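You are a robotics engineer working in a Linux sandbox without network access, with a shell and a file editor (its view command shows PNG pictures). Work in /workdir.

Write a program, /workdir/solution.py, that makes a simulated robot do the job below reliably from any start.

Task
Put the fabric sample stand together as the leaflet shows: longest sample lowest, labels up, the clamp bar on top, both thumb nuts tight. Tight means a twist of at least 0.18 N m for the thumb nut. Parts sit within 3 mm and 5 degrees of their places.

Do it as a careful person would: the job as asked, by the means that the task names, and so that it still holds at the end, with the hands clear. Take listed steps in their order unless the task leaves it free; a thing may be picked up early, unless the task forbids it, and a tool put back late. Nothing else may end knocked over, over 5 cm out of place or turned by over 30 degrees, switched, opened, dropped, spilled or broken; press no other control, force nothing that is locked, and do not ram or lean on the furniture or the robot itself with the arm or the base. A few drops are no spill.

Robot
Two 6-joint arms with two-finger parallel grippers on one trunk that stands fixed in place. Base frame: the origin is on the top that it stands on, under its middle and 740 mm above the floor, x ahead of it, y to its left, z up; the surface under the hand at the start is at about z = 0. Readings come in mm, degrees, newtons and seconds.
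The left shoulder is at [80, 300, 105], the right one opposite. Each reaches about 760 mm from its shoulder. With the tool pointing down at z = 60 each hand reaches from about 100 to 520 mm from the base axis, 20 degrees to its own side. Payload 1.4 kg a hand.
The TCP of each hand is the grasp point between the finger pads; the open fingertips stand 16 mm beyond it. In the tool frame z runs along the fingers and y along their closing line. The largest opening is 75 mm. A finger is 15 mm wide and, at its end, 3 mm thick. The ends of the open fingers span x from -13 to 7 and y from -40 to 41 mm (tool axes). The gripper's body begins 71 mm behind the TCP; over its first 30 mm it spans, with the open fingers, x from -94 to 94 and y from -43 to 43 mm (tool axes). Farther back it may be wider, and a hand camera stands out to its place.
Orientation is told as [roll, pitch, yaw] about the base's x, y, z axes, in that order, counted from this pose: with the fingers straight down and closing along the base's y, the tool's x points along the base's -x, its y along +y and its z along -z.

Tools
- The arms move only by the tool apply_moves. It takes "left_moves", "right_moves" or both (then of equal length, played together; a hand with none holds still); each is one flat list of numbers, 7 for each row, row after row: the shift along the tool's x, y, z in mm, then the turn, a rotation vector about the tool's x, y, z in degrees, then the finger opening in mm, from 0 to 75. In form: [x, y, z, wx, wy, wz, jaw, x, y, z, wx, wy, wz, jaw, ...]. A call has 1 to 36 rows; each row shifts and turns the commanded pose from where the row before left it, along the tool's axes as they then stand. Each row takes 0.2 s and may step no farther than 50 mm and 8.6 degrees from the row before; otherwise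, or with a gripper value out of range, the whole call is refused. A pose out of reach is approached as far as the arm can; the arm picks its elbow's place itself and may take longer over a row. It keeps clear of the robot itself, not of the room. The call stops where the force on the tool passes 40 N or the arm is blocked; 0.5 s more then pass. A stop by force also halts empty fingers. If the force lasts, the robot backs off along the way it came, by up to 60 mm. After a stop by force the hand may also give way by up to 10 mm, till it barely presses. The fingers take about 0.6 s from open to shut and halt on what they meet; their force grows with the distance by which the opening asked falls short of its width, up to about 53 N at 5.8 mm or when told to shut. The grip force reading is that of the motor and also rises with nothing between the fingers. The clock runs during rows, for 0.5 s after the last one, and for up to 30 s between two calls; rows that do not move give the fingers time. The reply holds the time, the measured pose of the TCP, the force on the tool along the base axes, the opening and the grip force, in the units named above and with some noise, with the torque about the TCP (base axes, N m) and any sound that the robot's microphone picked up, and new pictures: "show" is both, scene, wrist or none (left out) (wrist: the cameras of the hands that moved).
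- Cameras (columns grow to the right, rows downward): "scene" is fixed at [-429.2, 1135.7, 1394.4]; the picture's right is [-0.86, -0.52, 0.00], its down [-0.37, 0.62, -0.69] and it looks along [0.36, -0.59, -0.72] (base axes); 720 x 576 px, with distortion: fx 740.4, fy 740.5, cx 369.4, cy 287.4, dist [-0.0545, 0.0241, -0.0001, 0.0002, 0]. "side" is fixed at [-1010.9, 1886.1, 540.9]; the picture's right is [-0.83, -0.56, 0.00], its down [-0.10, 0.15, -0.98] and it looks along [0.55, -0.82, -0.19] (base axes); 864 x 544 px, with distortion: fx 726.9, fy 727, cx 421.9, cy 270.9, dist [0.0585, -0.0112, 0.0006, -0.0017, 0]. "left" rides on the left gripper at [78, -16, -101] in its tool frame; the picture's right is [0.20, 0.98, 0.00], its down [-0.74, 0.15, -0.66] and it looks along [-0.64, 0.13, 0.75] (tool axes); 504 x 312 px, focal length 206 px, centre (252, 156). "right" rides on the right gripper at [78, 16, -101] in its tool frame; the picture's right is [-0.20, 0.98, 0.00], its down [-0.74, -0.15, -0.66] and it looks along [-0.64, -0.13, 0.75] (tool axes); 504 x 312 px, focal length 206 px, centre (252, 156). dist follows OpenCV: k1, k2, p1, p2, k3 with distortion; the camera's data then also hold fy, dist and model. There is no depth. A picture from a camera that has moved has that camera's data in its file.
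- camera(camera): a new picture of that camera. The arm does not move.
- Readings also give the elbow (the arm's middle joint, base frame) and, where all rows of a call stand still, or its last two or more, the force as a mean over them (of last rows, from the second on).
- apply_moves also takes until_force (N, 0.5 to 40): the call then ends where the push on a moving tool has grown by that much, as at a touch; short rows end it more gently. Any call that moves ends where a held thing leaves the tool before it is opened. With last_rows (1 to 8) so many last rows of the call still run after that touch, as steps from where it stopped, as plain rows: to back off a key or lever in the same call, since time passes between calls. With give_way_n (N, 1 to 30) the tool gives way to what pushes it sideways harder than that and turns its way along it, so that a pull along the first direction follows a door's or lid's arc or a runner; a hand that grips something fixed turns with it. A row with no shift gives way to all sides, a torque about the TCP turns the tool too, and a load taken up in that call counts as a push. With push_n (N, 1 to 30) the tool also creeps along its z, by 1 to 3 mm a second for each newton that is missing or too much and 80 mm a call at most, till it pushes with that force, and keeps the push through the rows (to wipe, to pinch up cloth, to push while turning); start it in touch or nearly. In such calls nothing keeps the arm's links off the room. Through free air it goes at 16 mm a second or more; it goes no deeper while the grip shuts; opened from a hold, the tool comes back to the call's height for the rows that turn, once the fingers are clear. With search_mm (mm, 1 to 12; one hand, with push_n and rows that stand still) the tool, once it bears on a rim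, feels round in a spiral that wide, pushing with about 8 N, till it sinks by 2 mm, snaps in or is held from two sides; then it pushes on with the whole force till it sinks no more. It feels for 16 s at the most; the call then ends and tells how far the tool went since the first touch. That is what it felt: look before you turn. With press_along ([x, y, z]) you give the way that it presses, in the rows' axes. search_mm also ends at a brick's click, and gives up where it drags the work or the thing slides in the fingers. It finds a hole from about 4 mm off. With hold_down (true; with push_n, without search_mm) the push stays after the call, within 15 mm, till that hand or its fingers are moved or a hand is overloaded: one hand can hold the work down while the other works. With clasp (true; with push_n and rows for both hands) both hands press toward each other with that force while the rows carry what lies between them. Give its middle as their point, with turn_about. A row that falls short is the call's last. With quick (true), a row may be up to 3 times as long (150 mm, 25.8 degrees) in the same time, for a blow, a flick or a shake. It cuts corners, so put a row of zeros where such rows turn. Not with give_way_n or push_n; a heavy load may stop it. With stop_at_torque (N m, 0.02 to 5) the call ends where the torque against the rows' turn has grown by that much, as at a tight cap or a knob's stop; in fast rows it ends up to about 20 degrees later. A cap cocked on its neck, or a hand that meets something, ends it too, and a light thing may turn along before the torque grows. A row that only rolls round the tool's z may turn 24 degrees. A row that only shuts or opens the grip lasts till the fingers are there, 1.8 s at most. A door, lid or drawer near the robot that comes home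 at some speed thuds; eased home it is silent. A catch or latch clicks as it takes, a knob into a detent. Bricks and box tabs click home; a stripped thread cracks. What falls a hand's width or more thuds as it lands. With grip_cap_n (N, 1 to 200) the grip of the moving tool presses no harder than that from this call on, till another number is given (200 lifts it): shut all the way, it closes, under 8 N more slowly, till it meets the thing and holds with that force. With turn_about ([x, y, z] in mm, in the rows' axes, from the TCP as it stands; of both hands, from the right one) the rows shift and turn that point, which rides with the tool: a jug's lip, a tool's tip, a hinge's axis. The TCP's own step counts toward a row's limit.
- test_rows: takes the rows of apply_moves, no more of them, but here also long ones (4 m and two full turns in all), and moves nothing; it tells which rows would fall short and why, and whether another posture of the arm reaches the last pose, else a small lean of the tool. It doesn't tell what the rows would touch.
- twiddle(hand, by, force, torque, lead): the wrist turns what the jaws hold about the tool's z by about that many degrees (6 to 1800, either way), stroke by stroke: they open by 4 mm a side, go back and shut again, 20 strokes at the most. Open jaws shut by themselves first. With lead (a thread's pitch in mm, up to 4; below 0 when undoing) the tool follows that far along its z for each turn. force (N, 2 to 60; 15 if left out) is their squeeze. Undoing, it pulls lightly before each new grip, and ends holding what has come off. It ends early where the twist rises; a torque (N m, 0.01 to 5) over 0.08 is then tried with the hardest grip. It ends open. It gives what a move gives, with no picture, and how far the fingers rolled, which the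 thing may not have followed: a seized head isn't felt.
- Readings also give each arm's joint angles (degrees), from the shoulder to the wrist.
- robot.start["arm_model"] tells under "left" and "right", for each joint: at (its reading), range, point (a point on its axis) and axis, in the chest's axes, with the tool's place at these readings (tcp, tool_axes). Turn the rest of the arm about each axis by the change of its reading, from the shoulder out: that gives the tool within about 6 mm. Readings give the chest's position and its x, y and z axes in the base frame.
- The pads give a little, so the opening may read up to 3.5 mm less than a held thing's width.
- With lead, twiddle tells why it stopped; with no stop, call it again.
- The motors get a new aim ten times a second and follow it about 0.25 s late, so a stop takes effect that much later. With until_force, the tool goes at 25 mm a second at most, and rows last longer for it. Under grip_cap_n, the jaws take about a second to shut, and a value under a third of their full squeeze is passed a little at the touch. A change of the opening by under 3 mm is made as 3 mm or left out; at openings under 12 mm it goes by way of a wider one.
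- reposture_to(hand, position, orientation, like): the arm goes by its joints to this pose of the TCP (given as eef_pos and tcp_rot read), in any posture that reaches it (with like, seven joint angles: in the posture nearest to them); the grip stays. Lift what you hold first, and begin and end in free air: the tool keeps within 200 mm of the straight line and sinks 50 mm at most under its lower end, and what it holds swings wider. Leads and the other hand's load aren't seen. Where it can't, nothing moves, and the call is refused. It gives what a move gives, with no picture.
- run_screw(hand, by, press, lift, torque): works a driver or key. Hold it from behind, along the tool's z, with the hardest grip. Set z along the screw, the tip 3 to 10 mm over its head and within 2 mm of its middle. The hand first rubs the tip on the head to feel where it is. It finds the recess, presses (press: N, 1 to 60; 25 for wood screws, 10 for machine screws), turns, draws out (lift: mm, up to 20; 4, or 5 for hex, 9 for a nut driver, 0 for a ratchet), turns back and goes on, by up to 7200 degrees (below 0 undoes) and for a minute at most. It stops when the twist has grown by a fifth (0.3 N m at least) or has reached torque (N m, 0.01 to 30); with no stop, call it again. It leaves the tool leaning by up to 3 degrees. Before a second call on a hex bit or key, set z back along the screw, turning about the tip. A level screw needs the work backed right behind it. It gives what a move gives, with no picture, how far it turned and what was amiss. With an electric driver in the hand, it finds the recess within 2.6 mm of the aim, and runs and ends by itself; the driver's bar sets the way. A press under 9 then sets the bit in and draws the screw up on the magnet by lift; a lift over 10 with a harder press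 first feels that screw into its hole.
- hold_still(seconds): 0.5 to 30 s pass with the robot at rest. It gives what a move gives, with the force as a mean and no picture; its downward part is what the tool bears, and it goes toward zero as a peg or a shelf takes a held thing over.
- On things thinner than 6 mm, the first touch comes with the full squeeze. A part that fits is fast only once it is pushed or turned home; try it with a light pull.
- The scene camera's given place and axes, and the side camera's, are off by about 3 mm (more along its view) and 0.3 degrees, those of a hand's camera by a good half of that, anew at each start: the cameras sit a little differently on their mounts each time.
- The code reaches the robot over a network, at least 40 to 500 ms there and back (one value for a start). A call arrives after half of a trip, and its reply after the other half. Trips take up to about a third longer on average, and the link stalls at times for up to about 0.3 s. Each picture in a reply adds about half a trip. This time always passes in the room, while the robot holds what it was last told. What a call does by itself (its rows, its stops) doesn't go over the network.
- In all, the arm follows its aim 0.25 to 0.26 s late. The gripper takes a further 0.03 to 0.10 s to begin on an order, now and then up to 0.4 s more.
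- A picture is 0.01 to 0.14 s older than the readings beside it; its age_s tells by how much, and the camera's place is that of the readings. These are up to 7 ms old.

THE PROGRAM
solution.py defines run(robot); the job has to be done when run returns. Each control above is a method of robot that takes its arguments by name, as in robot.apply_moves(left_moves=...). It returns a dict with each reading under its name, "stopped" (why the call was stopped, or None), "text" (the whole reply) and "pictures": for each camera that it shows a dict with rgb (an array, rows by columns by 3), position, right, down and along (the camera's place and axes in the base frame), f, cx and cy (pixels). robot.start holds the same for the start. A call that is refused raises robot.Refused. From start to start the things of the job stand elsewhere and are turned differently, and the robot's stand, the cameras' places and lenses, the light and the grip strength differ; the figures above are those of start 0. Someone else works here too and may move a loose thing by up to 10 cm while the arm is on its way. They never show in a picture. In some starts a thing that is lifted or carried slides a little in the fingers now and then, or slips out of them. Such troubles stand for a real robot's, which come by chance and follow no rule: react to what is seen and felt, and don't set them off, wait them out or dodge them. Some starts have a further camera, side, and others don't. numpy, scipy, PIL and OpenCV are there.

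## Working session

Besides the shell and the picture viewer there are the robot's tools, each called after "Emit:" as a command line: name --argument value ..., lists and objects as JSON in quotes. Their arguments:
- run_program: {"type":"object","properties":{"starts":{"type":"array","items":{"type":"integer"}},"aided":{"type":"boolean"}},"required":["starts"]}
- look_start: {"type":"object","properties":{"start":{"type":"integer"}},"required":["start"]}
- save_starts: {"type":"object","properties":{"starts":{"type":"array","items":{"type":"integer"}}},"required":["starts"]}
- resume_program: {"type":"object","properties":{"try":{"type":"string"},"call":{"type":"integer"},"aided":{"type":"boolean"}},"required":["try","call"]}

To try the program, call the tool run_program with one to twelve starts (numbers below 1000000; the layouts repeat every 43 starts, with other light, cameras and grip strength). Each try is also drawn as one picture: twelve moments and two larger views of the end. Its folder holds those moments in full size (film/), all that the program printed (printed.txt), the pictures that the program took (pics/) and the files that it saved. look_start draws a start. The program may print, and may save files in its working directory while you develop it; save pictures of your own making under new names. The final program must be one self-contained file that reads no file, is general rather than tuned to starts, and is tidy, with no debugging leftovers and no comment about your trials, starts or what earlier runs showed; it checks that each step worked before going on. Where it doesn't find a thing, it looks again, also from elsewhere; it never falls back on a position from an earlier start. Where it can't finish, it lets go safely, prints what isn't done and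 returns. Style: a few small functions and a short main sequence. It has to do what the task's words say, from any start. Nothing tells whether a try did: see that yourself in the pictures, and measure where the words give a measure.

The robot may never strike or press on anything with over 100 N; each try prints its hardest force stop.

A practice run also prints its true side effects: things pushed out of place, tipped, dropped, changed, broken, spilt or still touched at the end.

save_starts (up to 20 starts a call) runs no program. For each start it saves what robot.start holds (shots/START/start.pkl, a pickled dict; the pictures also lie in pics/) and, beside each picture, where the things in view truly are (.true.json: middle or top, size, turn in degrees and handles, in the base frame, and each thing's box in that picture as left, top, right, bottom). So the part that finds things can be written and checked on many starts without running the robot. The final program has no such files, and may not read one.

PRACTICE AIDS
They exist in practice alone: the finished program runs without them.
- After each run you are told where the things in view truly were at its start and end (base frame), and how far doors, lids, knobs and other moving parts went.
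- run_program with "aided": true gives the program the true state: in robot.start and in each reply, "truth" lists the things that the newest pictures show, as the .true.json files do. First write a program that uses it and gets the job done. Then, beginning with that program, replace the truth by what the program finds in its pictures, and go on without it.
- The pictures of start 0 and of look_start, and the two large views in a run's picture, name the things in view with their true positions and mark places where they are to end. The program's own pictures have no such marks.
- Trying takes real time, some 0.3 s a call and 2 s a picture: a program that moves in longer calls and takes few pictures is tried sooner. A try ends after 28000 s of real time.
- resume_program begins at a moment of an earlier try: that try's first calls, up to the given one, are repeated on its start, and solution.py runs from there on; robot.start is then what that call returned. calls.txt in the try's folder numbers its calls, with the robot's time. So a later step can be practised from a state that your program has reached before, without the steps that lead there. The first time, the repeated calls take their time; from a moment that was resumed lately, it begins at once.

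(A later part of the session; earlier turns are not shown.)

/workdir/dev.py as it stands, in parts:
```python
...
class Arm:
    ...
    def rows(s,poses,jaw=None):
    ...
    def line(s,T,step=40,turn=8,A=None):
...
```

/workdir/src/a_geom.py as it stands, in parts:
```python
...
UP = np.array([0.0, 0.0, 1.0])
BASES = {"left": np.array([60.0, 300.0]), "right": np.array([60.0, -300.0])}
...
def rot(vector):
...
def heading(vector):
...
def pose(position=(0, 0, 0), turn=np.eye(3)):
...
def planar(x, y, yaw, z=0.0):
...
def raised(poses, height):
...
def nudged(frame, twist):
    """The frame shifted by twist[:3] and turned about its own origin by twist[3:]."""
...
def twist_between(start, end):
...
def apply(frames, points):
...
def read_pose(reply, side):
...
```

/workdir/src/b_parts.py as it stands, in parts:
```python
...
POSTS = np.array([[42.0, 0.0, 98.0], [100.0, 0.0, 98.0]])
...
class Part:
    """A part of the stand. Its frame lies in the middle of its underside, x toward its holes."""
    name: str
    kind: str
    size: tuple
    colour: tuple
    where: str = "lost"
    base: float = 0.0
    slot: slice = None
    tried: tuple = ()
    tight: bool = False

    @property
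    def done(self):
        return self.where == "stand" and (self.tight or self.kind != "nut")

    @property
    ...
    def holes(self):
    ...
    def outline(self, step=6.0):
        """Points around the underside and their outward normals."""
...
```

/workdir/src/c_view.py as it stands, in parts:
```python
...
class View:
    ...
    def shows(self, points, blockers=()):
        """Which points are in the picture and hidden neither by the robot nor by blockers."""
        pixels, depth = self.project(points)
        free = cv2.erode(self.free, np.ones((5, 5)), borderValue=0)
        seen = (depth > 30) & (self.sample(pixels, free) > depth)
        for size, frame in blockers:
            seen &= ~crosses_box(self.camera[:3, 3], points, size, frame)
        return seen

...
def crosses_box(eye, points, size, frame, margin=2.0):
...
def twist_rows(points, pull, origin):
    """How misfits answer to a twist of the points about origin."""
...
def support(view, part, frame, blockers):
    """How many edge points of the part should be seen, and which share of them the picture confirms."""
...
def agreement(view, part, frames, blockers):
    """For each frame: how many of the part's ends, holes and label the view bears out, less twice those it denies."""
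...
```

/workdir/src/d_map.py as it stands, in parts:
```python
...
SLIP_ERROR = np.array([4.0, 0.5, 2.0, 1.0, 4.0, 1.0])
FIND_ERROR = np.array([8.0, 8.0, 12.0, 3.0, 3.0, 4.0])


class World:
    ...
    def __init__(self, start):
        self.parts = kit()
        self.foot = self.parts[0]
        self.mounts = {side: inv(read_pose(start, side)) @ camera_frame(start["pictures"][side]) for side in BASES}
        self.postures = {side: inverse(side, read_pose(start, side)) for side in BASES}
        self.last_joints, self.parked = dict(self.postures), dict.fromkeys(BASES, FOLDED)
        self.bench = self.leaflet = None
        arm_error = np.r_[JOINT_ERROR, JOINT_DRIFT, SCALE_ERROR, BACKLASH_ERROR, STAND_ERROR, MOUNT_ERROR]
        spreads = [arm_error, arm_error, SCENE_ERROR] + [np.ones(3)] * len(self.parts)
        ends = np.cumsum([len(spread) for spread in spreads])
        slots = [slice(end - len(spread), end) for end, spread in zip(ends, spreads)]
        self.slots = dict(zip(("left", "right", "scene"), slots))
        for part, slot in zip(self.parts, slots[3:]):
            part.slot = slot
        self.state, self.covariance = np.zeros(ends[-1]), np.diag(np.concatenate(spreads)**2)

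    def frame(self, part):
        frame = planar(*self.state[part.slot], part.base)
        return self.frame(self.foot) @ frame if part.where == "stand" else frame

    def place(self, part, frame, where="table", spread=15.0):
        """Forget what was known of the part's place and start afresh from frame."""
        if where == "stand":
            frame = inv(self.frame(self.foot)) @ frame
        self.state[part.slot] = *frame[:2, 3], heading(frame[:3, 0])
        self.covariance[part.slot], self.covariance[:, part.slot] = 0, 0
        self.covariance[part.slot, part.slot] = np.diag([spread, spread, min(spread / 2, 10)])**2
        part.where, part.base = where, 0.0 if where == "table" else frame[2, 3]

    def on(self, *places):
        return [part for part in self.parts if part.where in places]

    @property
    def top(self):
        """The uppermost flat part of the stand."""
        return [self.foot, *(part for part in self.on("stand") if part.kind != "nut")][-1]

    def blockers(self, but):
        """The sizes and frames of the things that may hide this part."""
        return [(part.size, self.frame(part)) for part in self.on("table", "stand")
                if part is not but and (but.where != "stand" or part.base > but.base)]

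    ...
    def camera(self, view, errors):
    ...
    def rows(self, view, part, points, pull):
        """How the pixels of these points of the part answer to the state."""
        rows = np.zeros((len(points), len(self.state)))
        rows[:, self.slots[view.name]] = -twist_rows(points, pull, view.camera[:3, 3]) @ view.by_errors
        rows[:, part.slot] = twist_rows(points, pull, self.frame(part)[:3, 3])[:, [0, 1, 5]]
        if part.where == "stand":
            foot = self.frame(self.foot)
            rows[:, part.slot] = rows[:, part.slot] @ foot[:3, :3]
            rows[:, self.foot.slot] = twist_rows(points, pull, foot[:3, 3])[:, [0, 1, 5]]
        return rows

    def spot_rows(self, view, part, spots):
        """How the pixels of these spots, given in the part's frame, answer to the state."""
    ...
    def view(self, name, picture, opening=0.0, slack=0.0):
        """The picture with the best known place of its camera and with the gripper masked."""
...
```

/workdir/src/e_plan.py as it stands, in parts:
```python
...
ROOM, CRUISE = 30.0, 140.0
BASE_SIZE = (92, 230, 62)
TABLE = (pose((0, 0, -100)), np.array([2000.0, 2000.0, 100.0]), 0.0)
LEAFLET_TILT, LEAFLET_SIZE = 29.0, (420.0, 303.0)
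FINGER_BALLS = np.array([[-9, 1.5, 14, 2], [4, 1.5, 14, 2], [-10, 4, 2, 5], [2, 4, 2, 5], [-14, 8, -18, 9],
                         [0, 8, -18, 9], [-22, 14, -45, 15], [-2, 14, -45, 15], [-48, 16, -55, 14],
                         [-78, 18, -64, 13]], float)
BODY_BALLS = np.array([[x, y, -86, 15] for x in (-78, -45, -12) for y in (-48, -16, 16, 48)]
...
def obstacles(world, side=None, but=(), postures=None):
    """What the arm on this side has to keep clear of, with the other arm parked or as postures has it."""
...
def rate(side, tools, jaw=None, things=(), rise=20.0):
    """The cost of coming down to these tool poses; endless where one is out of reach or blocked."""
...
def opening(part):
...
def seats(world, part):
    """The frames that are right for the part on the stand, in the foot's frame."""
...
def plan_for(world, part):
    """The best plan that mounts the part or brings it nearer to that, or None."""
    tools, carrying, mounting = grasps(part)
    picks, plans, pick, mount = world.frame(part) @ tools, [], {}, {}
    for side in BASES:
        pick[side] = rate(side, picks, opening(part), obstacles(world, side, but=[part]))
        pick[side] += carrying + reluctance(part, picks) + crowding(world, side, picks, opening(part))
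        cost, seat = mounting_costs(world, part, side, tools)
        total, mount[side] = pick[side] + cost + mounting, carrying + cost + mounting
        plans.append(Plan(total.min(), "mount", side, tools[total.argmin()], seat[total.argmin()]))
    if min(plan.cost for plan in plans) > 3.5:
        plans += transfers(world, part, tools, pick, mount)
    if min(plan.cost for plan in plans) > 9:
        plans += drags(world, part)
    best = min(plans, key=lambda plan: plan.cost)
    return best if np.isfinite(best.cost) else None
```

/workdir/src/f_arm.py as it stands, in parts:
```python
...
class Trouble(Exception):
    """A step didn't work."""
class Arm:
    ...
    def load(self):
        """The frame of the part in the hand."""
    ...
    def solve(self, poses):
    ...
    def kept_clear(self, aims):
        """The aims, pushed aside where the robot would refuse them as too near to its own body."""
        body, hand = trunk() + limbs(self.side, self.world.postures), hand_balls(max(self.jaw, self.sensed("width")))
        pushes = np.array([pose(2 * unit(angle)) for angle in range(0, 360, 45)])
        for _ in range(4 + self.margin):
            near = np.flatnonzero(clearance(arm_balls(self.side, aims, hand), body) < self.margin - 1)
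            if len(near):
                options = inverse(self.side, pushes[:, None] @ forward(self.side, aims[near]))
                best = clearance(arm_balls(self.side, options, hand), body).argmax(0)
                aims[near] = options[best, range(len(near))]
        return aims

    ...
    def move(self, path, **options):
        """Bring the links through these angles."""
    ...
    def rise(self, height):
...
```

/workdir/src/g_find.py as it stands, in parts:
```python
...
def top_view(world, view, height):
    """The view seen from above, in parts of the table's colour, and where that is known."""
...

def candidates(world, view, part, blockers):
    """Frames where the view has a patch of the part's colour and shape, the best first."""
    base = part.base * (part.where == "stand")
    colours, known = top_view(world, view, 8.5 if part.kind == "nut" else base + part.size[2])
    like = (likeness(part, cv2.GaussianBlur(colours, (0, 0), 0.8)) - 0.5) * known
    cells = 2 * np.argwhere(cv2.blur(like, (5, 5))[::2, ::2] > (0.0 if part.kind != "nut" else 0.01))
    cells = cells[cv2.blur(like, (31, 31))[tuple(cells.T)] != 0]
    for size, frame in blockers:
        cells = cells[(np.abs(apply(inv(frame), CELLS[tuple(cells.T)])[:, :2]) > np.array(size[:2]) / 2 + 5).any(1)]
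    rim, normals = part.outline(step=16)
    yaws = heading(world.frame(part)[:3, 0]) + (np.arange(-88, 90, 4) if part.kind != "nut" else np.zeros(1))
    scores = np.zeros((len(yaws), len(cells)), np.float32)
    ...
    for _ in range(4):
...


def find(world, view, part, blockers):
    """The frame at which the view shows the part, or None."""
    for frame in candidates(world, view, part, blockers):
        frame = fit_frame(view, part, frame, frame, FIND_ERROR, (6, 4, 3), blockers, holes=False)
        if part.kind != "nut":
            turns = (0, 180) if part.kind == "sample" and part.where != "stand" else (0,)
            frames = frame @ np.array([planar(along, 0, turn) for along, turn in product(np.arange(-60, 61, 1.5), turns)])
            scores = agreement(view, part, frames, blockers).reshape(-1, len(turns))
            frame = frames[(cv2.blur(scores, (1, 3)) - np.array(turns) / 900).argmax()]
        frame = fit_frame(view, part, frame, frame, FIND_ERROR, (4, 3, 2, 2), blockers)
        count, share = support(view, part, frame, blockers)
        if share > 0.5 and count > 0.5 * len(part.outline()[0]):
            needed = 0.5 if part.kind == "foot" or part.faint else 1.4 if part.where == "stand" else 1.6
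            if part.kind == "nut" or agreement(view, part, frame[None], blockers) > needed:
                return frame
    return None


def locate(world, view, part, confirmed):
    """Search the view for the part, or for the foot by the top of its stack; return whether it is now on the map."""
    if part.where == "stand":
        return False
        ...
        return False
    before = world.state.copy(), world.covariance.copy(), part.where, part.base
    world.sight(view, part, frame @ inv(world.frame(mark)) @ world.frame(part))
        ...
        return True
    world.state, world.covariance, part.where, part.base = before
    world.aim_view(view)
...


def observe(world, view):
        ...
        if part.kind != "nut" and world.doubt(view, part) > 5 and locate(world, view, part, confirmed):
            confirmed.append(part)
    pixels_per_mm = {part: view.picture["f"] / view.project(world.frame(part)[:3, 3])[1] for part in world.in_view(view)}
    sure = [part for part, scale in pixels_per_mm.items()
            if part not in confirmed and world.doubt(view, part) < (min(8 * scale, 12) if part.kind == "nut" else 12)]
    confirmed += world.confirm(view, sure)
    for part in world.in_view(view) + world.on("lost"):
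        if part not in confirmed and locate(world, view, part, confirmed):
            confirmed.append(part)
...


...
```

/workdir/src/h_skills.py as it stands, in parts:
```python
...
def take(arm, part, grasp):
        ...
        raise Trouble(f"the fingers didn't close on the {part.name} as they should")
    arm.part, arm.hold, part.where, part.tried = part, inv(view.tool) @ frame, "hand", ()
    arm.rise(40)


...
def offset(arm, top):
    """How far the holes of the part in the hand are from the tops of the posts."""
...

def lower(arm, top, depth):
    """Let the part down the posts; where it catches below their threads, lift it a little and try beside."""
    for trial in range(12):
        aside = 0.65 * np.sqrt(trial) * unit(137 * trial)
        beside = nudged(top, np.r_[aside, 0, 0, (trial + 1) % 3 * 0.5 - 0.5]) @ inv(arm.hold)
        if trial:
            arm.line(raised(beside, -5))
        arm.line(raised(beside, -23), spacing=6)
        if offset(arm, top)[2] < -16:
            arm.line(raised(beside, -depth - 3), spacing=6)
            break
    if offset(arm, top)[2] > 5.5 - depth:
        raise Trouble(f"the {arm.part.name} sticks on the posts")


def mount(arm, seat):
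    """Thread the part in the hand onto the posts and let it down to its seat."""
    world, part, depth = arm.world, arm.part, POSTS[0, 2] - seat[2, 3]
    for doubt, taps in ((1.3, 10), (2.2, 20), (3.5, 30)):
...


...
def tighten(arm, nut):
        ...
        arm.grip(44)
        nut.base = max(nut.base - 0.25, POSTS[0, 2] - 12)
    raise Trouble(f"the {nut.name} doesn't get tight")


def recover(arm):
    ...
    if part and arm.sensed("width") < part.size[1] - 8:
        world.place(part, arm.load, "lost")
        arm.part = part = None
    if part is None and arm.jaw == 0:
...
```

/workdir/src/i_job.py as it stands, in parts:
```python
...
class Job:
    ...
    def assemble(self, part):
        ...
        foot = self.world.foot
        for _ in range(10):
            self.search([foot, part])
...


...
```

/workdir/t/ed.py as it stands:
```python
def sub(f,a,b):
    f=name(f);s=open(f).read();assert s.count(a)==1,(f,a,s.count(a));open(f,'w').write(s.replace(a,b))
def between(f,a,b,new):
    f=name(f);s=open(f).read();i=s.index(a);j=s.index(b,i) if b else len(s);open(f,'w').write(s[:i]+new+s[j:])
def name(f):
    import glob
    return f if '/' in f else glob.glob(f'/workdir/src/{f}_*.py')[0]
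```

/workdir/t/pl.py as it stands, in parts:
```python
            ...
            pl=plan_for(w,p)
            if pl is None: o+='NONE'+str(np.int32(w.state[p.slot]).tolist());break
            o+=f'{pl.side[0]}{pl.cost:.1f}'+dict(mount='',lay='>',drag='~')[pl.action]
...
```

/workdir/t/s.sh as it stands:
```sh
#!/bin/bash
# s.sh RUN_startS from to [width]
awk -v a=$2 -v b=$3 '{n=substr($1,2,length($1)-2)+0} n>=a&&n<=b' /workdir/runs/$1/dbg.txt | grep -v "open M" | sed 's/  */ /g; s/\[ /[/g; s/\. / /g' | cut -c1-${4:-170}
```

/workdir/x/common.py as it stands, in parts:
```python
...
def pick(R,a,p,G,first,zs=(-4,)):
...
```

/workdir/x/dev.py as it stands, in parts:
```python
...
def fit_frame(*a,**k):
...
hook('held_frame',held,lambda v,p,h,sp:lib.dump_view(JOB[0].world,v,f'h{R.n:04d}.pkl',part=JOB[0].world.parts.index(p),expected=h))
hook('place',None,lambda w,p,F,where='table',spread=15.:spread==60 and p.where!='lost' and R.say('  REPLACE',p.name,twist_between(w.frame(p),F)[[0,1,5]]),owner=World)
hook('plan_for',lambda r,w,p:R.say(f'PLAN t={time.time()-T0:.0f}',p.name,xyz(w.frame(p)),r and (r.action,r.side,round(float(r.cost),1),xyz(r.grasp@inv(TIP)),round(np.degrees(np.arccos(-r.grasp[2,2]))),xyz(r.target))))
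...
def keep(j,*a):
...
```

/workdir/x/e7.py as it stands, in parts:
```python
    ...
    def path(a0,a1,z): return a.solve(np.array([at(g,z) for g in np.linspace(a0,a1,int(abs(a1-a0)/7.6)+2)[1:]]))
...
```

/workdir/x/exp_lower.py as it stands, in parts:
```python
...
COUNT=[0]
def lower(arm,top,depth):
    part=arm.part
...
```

```bash
cd /workdir && export OMP_NUM_THREADS=1 OPENBLAS_NUM_THREADS=1; t/s.sh 032_start296 31 44 170;  python3 t/stick.py 032_start296 38 43 250 | sed 's/  */ /g' | cut -c1-200; python3 t/calls.py 032_start298 193 200 | sed 's/  */ /g' | cut -c1-200; t/s.sh 032_start298 188 203; cat > t/slips.py <<'E'
import sys;sys.path.insert(0,'/workdir')
from lib import *
for f in sorted(glob.glob('runs/0[23]*/log.pkl')):
    if int(f[5:8])<27: continue
    L=pickle.load(open(f,'rb'));g=0
    for i,e in enumerate(L):
        r=e['reply']
        for side in BASES:
            if side+'_moves' in e.get('kw',{}):
                if e['kw'][side+'_moves'][-1]==0 and (i<2 or L[i-1]['reply'].get(side+'_width',0)>r[side+'_width']+8): g=r['clock']
                if 'left the tool' in (r['stopped'] or '') and r[side+'_width']<20: print(f[5:17],e['n'],'t',round(r['clock']-g,1),'tip',apply(read_pose(r,side),[[0,0,16]])[0].round(),r[side+'_width'])
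E
python3 t/slips.py
```

```text
[31] held d [-0.1 -0 -0.1 0 0 0.1] [41 1.] holes 2 tip [37.6 0 -0.7] load [322.2 -346.3 -0.1 -4.4] [([324.0, -347.0, 4.0], -94.0, 0)]
[34] obs right dcam 1.0 0.2 foot | lost 
[39] tap [-0.1 6 ] [1.1 5.5 1.8] hov z 10.7 rot [-0.6 1 0.1] F [-4.4, -2.9, 5.1]
[41] STOP stopped in row 5 (right hand): the held thing left the tool; the commanded pose is now the measured one right joints allow a turn about the tool's z of: [90.0, 
[41] TROUBLE the right arm was stopped
38 6 [401.1 -69.3 109.2] [-0.3, -15.9, 3.0] [1.1, 0.0, 0.0] [-0.01, -0.01, -0.01] [([364.0, -74.0, 110.0], -90.0, 0), ([365.0, -80.0, 49.0], -90.0, 0)]
39 5 [401.1 -69.5 100.9] [-1.2, -14.9, 3.3] [-4.4, -2.9, 5.1] [-0.02, -0.4, -0.03] [([364.0, -73.0, 103.0], -90.0, 2), ([365.0, -80.0, 49.0], -90.0, 0)]
40 7 [398.8 -74.8 108.9] [-0.6, -15.5, 3.2] [0.1, -0.7, 0.2] [0.01, -0.01, -0.05] [([361.0, -79.0, 110.0], -90.0, 1), ([365.0, -80.0, 49.0], -90.0, 0)]
41 5 [399. -76.3 88.9] [-2.5, -13.1, 3.7] [-0.8, -0.5, 2.5] [0.07, 0.04, 0.13] [([362.0, -81.0, 24.0], -90.0, 0), ([365.0, -80.0, 49.0], -90.0, 0)]
42 3 [399.3 -76.8 89.3] [-2.5, -13.2, 3.7] [1.0, -0.1, 0.8] [0.0, -0.02, 0.0] [([362.0, -81.0, 24.0], -90.0, 0), ([365.0, -80.0, 49.0], -90.0, 0)]
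43 5 [397.4 -77.2 121.2] [-2.2, -13.4, 4.1] [-0.4, 0.5, -1.8] [0.03, -0.03, -0.05] [([362.0, -81.0, 24.0], -90.0, 0), ([365.0, -80.0, 49.0], -90.0, 0)]
194 r 5 cmd [125.6 145.2 31.7] tip [123.9 146.7 42.8] q [ 82. 34.3 74.5 54.9 -3.5 -13. ] dq [-0.2 1. 0.8 -0.8 -0.3 -0.6] F [0.0, -0.1, 1.0] 67.0 
196 r 6 cmd [117.1 146.1 14.8] tip [122.6 146.9 28.1] q [ 82. 34.8 77.1 51.7 -2.9 -12.6] dq [ 0.4 1.2 1. -1.2 1. 0.7] F [0.8, 0.9, 1.3] 67.0 
197 r 6 cmd [116.8 145.4 -5. ] tip [122.4 148.5 11.5] q [ 82.1 35.7 79.5 48.4 -2.9 -12.4] dq [ 0.3 1.2 1.7 -1.7 1. 0.6] F [0.4, 0.5, 1.1] 67.0 SHORT
198 r 6 cmd [118.8 147.9 59.9] tip [119.6 139.8 29.5] q [ 82. 35.6 75.2 55.3 -1.9 -11.3] dq [ 0.3 -2.3 -3. 2. -0.2 -0.3] F [0.2, 0.9, -0.8] 67.0 
200 r 27 cmd [ 200.9 -471.5 120.8] tip [ 205.3 -476.1 121.7] q [-49.9 -19.2 117.6 62.1 -0.4 1.1] dq [-0.5 -1. 0.8 0.7 0.6 0.6] F [1.6, -1.1, 1.1] 67.0 
[189] let go [390.6 -77.1 28.7 45.4] [389.4 -77.6 27.8 45.3] [([391.0, -76.0, 34.0], -45.0, 1)]
[191] PLAN t=585 green sample [128.9 156.2 0 68.7] ('mount', 'right', 2.7, array([-18.4, 0 , 0 , 180 ]), 15, array([18 , 0 , 35.8, 0 ]))
[193] obs right dcam 0.5 0.2 gree red seco | lost 
[195] obs right dcam 0.4 0.1 gree red seco | lost 
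[196] over [-0.4 1.2 19.5 0.4 -0.1 -0 ] [128.9 156.2 0 68.7] [([130.0, 158.0, 4.0], -22.0, 0)]
[197] STOP None right hand out of reach, approached as far as the arm can: row 5 (row 5: the arm would meet the robot's body; short by 4.0 mm and 0.0 degrees) right joint
[197] TROUBLE the right arm was stopped
[199] PLAN t=597 green sample [128.9 156.2 0 68.7] ('lay', 'left', 2.9, array([-6.1, 0 , 0 , -0 ]), 8, array([140., -25., 0., 100.]))
[203] obs left dcam 1.4 0.3 foot teal gree red | lost 
027_start0/l 252 t 0.0 tip [425.  33.  98.] 0.0
027_start0/l 261 t 0.0 tip [428.  25.  99.] 0.0
027_start0/l 269 t 0.0 tip [423.  32. 102.] 0.0
027_start0/l 283 t 0.0 tip [427.  26.  99.] 0.0
027_start0/l 288 t 0.0 tip [427.  24.  99.] 0.0
027_start143 219 t 0.0 tip [ 383. -167.   94.] 0.0
027_start143 245 t 0.0 tip [ 385. -175.   97.] 0.0
027_start143 255 t 0.0 tip [ 382. -162.   91.] 0.0
027_start147 142 t 2.5 tip [173. -34.  45.] 0.0
027_start147 158 t 0.0 tip [301. -32. 106.] 0.0
029_start222 162 t 0.0 tip [400. 225. 117.] 0.0
031_start262 212 t 0.0 tip [ 246. -156.   44.] 0.0
031_start284 137 t 0.0 tip [185.  63. 135.] 0.0
031_start296 131 t 0.0 tip [231. 259.  53.] 0.0
031_start296 271 t 0.0 tip [ 396. -401.   73.] 0.0
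032_start296 41 t 0.0 tip [399. -76.  89.] 5.0
```

```bash
cd /workdir && export OMP_NUM_THREADS=1 OPENBLAS_NUM_THREADS=1
python3 t/keep.py 032 | grep 298; python3 t/keep.py 031 | grep -v 259 | grep -B2 REFUSED | tail -8; cat t/base4.py | head -40; python3 t/path.py 032_start298 197
```

```text
start298 194 ok base 12.0 ball 4 [126. 145.  32.]
start298 196 ok base 11.0 ball 4 [120. 146.  21.]
start298 197 REFUSED 5 base [4. 1.] ball 8 [117. 145.  -5.]
start298 198 ok base 7.0 ball 6 [122. 148.  11.]
start298 207 ok own 10.0 ball 32 [120. 147. -14.]
start298 208 ok own 10.0 ball 32 [120. 147. -14.]
start298 210 ok own 10.0 ball 32 [120. 147. -14.]
start298 224 ok pole 6.0 ball 6 [131. -11.  -4.]
start295 305 REFUSED 1 base [1. 0.] ball 11 [113. 247.  63.]
start295 306 REFUSED 1 base [1. 1.] ball 11 [114. 248.  64.]
start295 307 REFUSED 1 base [ 1. -0.] ball 11 [112. 247.  63.]
start295 308 REFUSED 1 base [1. 1.] ball 11 [114. 248.  64.]
start295 309 ok base 1.0 ball 13 [115. 247.  51.]
start298 105 ok base 11.0 ball 4 [120. 146.  21.]
start298 106 REFUSED 5 base [5. 2.] ball 8 [116. 145.  -4.]
start298 107 REFUSED 1 base [9. 1.] ball 8 [117. 145.  -5.]
import sys;sys.path.insert(0,'/workdir/t')
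from base import *
np.set_printoptions(precision=0)
def things(base,m,r,z,ru,zu): return [box((92+2*m,226+2*m,58+m),pose((*base,0))),*balls_as_obstacles([(*base,z,r),(*base,zu,ru)])]
for m,r,z,ru,zu in ((0,70,100,0,0),(0,75,100,0,0),(4,75,100,0,0),(4,80,100,0,0),(4,80,100,45,170),(4,85,100,0,0),(4,80,110,0,0),(6,80,105,50,170),(6,90,105,0,0)):
    o=[]
    for own in (1,0):
        g=clearance(placed(np.array(B[own]),hand_balls(68)),things(BASES['left' if own else 'right'],m,r,z,ru,zu))
        o.append(np.percentile(g,[0,5,25,50,75,90,95,100]))
    print(m,r,z,ru,zu,*o)
1 [121. 143.  42.] [ 82.  35.  78.  51.  -3. -13.] 68.0
2 [121. 143.  37.] [ 82.  35.  78.  50.  -3. -13.] 68.0
3 [121. 143.  33.] [ 82.  35.  79.  49.  -3. -13.] 68.0
4 [121. 142.  28.] [ 82.  35.  80.  49.  -3. -13.] 68.0
5 [121. 142.  24.] [ 82.  36.  80.  48.  -3. -13.] 68.0
6 [121. 142.  24.] [ 82.  36.  80.  48.  -3. -13.] 68.0
end [121. 144.  27.] [ 82.  36.  79.  48.  -3. -12.] [0.4, 0.5, 1.1] 67.0
right hand out of reach, approached as far as the arm can: row 5 (row 5: the arm would meet the robot's body; short by 4.0 mm and 0.0 degrees) right joints allow a turn about the tool's z of: [110.0, 0.0]
```

```bash
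cd /workdir && export OMP_NUM_THREADS=1 OPENBLAS_NUM_THREADS=1; python3 - <<'E'
import sys;sys.path.insert(0,'t')
from ed import *
sub('e','[[-9, 1.5, 14, 2], [4, 1.5, 14, 2],','[[-10, 1.5, 14, 2], [5, 1.5, 14, 2],')
sub('e','[-48, 16, -55, 14],','[-48, 16, -55, 17],')
sub('e','[-78, 18, -64, 13]]','[-78, 18, -64, 15]]')
sub('e','BASE_SIZE = (92, 230, 62)','BASE_SIZE = (92, 230, 64)')
sub('f','< self.margin - 1)','< self.margin)')
between('h','def lower(','def mount(','''def lower(arm, top, depth):
    """Let the part down the posts, with a wiggle that takes it past the steps below their threads."""
    hole, phase = top @ pose(arm.part.holes[0] * [1, 1, 0]), np.linspace(0, 2 * np.pi, 33)[1:, None]
    grasp = inv(hole) @ top @ inv(arm.hold)
    wiggle = np.sin(phase * [2, 3, 0, 0, 0, 4]) * [2.2, 2.2, 0, 0, 0, 3] - (8 + 1.6 * phase) * np.eye(6)[2]
    for _ in range(6):
        arm.move(arm.solve(np.array([nudged(hole, twist) for twist in wiggle]) @ grasp))
        arm.line(raised(hole, -23) @ grasp, spacing=6)
        if offset(arm, top)[2] < -16:
            arm.line(raised(hole, -depth - 3) @ grasp, spacing=6)
            if offset(arm, top)[2] < 9 - depth:
                return
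            break
        arm.line(raised(hole, -5) @ grasp)
    raise Trouble(f"the {arm.part.name} sticks on the posts")


''')
# six degrees of freedom
sub('b','    base: float = 0.0\n','    fallen: bool = False\n')
sub('d','[np.ones(3)] * len(self.parts)','[np.full(6, 0.01)] * len(self.parts)')
between('d','    def frame(self, part):','    def on(','''    def frame(self, part):
        state = self.state[part.slot]
        frame = pose(state[:3], rot(state[3:] * [1, 1, 0]) @ rot(state[3:] * UP))
        return self.frame(self.foot) @ frame if part.where == "stand" else frame

    def height(self, part):
        return self.state[part.slot][2]

    def place(self, part, frame, where="table", spread=15.0):
        """Forget what was known of the part's place and start afresh; only a fallen part may lie raised or askew."""
        if where == "stand":
            frame, part.fallen = inv(self.frame(self.foot)) @ frame, False
        tilt = np.cross(UP, frame[:3, 2]) * part.fallen
        tilt *= np.degrees(np.arcsin(norm(tilt))) / (norm(tilt) + 1e-9)
        height = frame[2, 3] if part.fallen or where == "stand" else 0.0
        self.state[part.slot] = *frame[:2, 3], height, *tilt[:2], heading((rot(-tilt) @ frame[:3, :3])[:, 0])
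        self.covariance[part.slot], self.covariance[:, part.slot] = 0, 0
        loose = [20, 8, 8] if part.fallen else [0.01] * 3
        self.covariance[part.slot, part.slot] = np.diag([spread, spread, *loose, min(spread / 2, 10)])**2
        part.where = where

''')
sub('d','(but.where != "stand" or part.base > but.base)','(but.where != "stand" or self.height(part) > self.height(but))')
between('d','        rows[:, part.slot] = twist_rows','        return rows\n\n    def spot_rows','''        rows[:, part.slot] = twist_rows(points, pull, self.frame(part)[:3, 3])
        if part.where == "stand":
            foot = self.frame(self.foot)
            rows[:, part.slot] = rows[:, part.slot] @ np.kron(np.eye(2), foot[:3, :3])
            rows[:, self.foot.slot] = twist_rows(points, pull, foot[:3, 3])
''')
sub('d','FIND_ERROR = np.array([8.0, 8.0, 12.0, 3.0, 3.0, 4.0])\n','FIND_ERROR = np.array([8.0, 8.0, 12.0, 3.0, 3.0, 4.0])\nFALL_ERROR = np.array([12.0, 12.0, 12.0, 8.0, 8.0, 6.0])\n')
between('g','def candidates(','    like = ','''def candidates(world, view, part, base, blockers):
    """Frames at this height where the view has a patch of the part's colour and shape, the best first."""
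    colours, known = top_view(world, view, base + (8.5 if part.kind == "nut" else part.size[2]))
''')
sub('g','''    for size, frame in blockers:
        cells =''','''    for size, frame in blockers:
        if frame[2, 3] + size[2] > base:
            cells =''')
between('g','def find(','def locate(','''def find(world, view, part, blockers):
    """The frame at which the view shows the part, or None."""
    bases = range(0, 100, 15) if part.fallen else [world.height(part) * (part.where == "stand")]
    spread, radii = (FALL_ERROR, (10, 8, 6, 4, 3)) if part.fallen else (FIND_ERROR, (6, 4, 3))
    for frame in (frame for base in bases for frame in candidates(world, view, part, base, blockers)):
        frame = fit_frame(view, part, frame, frame, spread, radii, blockers, holes=False)
        if part.kind != "nut":
            turns = np.array([0, 180] if part.kind == "sample" and part.where != "stand" else [0])
            frames = frame @ np.array([planar(along, 0, turn) for along in np.arange(-60, 61, 1.5) for turn in turns])
            scores = agreement(view, part, frames, blockers).reshape(-1, len(turns))
            frame = frames[(cv2.blur(scores, (1, 3)) - turns / 900).argmax()]
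        frame = fit_frame(view, part, frame, frame, spread, (4, 3, 2, 2), blockers)
        count, share = support(view, part, frame, blockers)
        if share > 0.5 and count > 0.5 * len(part.outline()[0]):
            needed = 0.5 if part.kind == "foot" or part.faint else 1.4 if part.where == "stand" else 1.6
            if part.kind == "nut" or agreement(view, part, frame[None], blockers) > needed:
                return frame
    return None


''')
sub('g','before = world.state.copy(), world.covariance.copy(), part.where, part.base','before = world.state.copy(), world.covariance.copy(), part.where')
sub('g','world.state, world.covariance, part.where, part.base = before','world.state, world.covariance, part.where = before')
sub('h','        nut.base = max(nut.base - 0.25, POSTS[0, 2] - 12)\n','        arm.world.state[nut.slot][2] = max(arm.world.height(nut) - 0.25, POSTS[0, 2] - 12)\n')
E
grep -n "\.base\b" src/*.py x/dev.py lib.py; grep -n "state\[" src/*.py | grep -v "slots\[" 
```

```text
src/d_map.py:38:        state = self.state[part.slot]
src/d_map.py:39:        frame = pose(state[:3], rot(state[3:] * [1, 1, 0]) @ rot(state[3:] * UP))
src/d_map.py:43:        return self.state[part.slot][2]
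src/d_map.py:52:        self.state[part.slot] = *frame[:2, 3], height, *tilt[:2], heading((rot(-tilt) @ frame[:3, :3])[:, 0])
src/d_map.py:99:        self.state[drift] *= keep
src/h_skills.py:233:        arm.world.state[nut.slot][2] = max(arm.world.height(nut) - 0.25, POSTS[0, 2] - 12)
```

```bash
cd /workdir && export OMP_NUM_THREADS=1 OPENBLAS_NUM_THREADS=1; python3 - <<'E'
import sys;sys.path.insert(0,'t')
from ed import *
sub('g','if frame[2, 3] + size[2] > base:','if frame[2, 3] + size[2] > base + 7:')
sub('g','''        if share > 0.5 and count > 0.5 * len(part.outline()[0]):
''','''        behind = [2 * apply(frame, [UP * part.size[2] / 2])[0] - view.camera[:3, 3]]
        twin = any(size == part.size and crosses_box(view.camera[:3, 3], behind, size, other) for size, other in blockers)
        if share > 0.5 and count > 0.5 * len(part.outline()[0]) and not twin:
''')
sub('g','''            confirmed.append(part)
    return confirmed
''','''            confirmed.append(part)
    for part in confirmed:
        for seat in world.frame(world.foot) @ seats(world, part) if part.fallen else ():
            if norm(twist_between(seat, world.frame(part))[:3]) < 3.5:
                world.place(part, seat, "stand", 1.0)
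    return confirmed
''')
sub('e','''        pick[side] = rate(side, picks, opening(part), obstacles(world, side, but=[part]))
''','''        pick[side] = rate(side, raised(picks, 3 * part.fallen), opening(part), obstacles(world, side, [part]) + [BELOW_TABLE])
''')
sub('e','LEAFLET_TILT, LEAFLET_SIZE =','BELOW_TABLE = (raised(TABLE[0], -12), *TABLE[1:])\nLEAFLET_TILT, LEAFLET_SIZE =')
sub('e','    if min(plan.cost for plan in plans) > 9:','    if min(plan.cost for plan in plans) > 9 and world.height(part) < 14:')
sub('h','''    arm.part, arm.hold, part.where, part.tried = part, inv(view.tool) @ frame, "hand", ()
    arm.rise(40)''','''    arm.part, arm.hold, part.where, part.tried = part, inv(view.tool) @ frame, "hand", ()
    arm.rise(max(40, POSTS[0, 2] + 20 - frame[2, 3]) if frame[2, 3] > 14 else 40)
    part.fallen = False''')
sub('h','''        world.place(part, arm.load, "lost")
''','''        part.fallen = True
        world.place(part, arm.load, "lost")
''')
sub('i','for _ in range(10):','for _ in range(16):')
sub('x/dev.py','twist_between(w.frame(p),F)[[0,1,5]])','twist_between(w.frame(p),F))')
E
sed -i 's/np.int32(w.state\[p.slot\])/np.int32(w.state[p.slot][[0,1,5]])/' t/pl.py; (python3 t/sv.py 0 > v/sv0.txt 2>&1 & python3 t/sv.py 1 > v/sv1.txt 2>&1; wait); cat v/sv0.txt v/sv1.txt | grep -v "^  [16] "
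```

```text
start134
  9 right   2    1    2    2    1 *  2    1 *  1    2    1    2  
start141
  9 right   3    1    2    3    1 *  3    1 *  1    1    4    3  
start147
  9 right   2 *  1 *  3    2    2 *  3    0 *  3    2    3    3  
start151
  9 left    2    3    2    1    2    2 *  3    3    2    2    2  
start158
start166
  9 left    4    2    3    2 *  3    3 *  3    2    3    2 *  3  
start138
  9 left    1    2    1    0    1    2    2    1    1    0 *  1  
start143
  9 left    2    1    3    3    1    3    1    1    1    3    3  
start148
  9 left    3 *  2    2 *  3 *  2    3 *  3    2    2    3    2 *
start157
  9 left    2    5    2    1 *  3    1    4    5    3    2    1  
start163
  9 right   2 *  1 *  1    2    1 *  1    1    1    1 *  1    2  
start169
  9 left    1    1    0    0    2    1    1    2    1    1    1  
```

```bash
cd /workdir && ls && wc -l src/* && cat build.py
```

```text
__pycache__
build.py
ck
dev.py
devlog.py
kin.py
lib.py
pics
runs
shots
solution.py
src
src_bak_1005
src_bak_1130
src_bak_1300
start0
t
v
vis.py
x
  136 src/a_geom.py
   70 src/b_parts.py
  219 src/c_view.py
  211 src/d_map.py
  312 src/e_plan.py
  169 src/f_arm.py
  161 src/g_find.py
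  252 src/h_skills.py
  134 src/i_job.py
 1664 total
import sys,glob
# build.py [extra files...]: joins src/[a-z]_*.py (+ extras) into solution.py
fs=sorted(glob.glob('/workdir/src/[a-y]_*.py'))+sys.argv[1:]
txt='\n\n'.join(open(f).read().rstrip('\n')+'\n' for f in fs)
open('/workdir/solution.py','w').write(txt)
```

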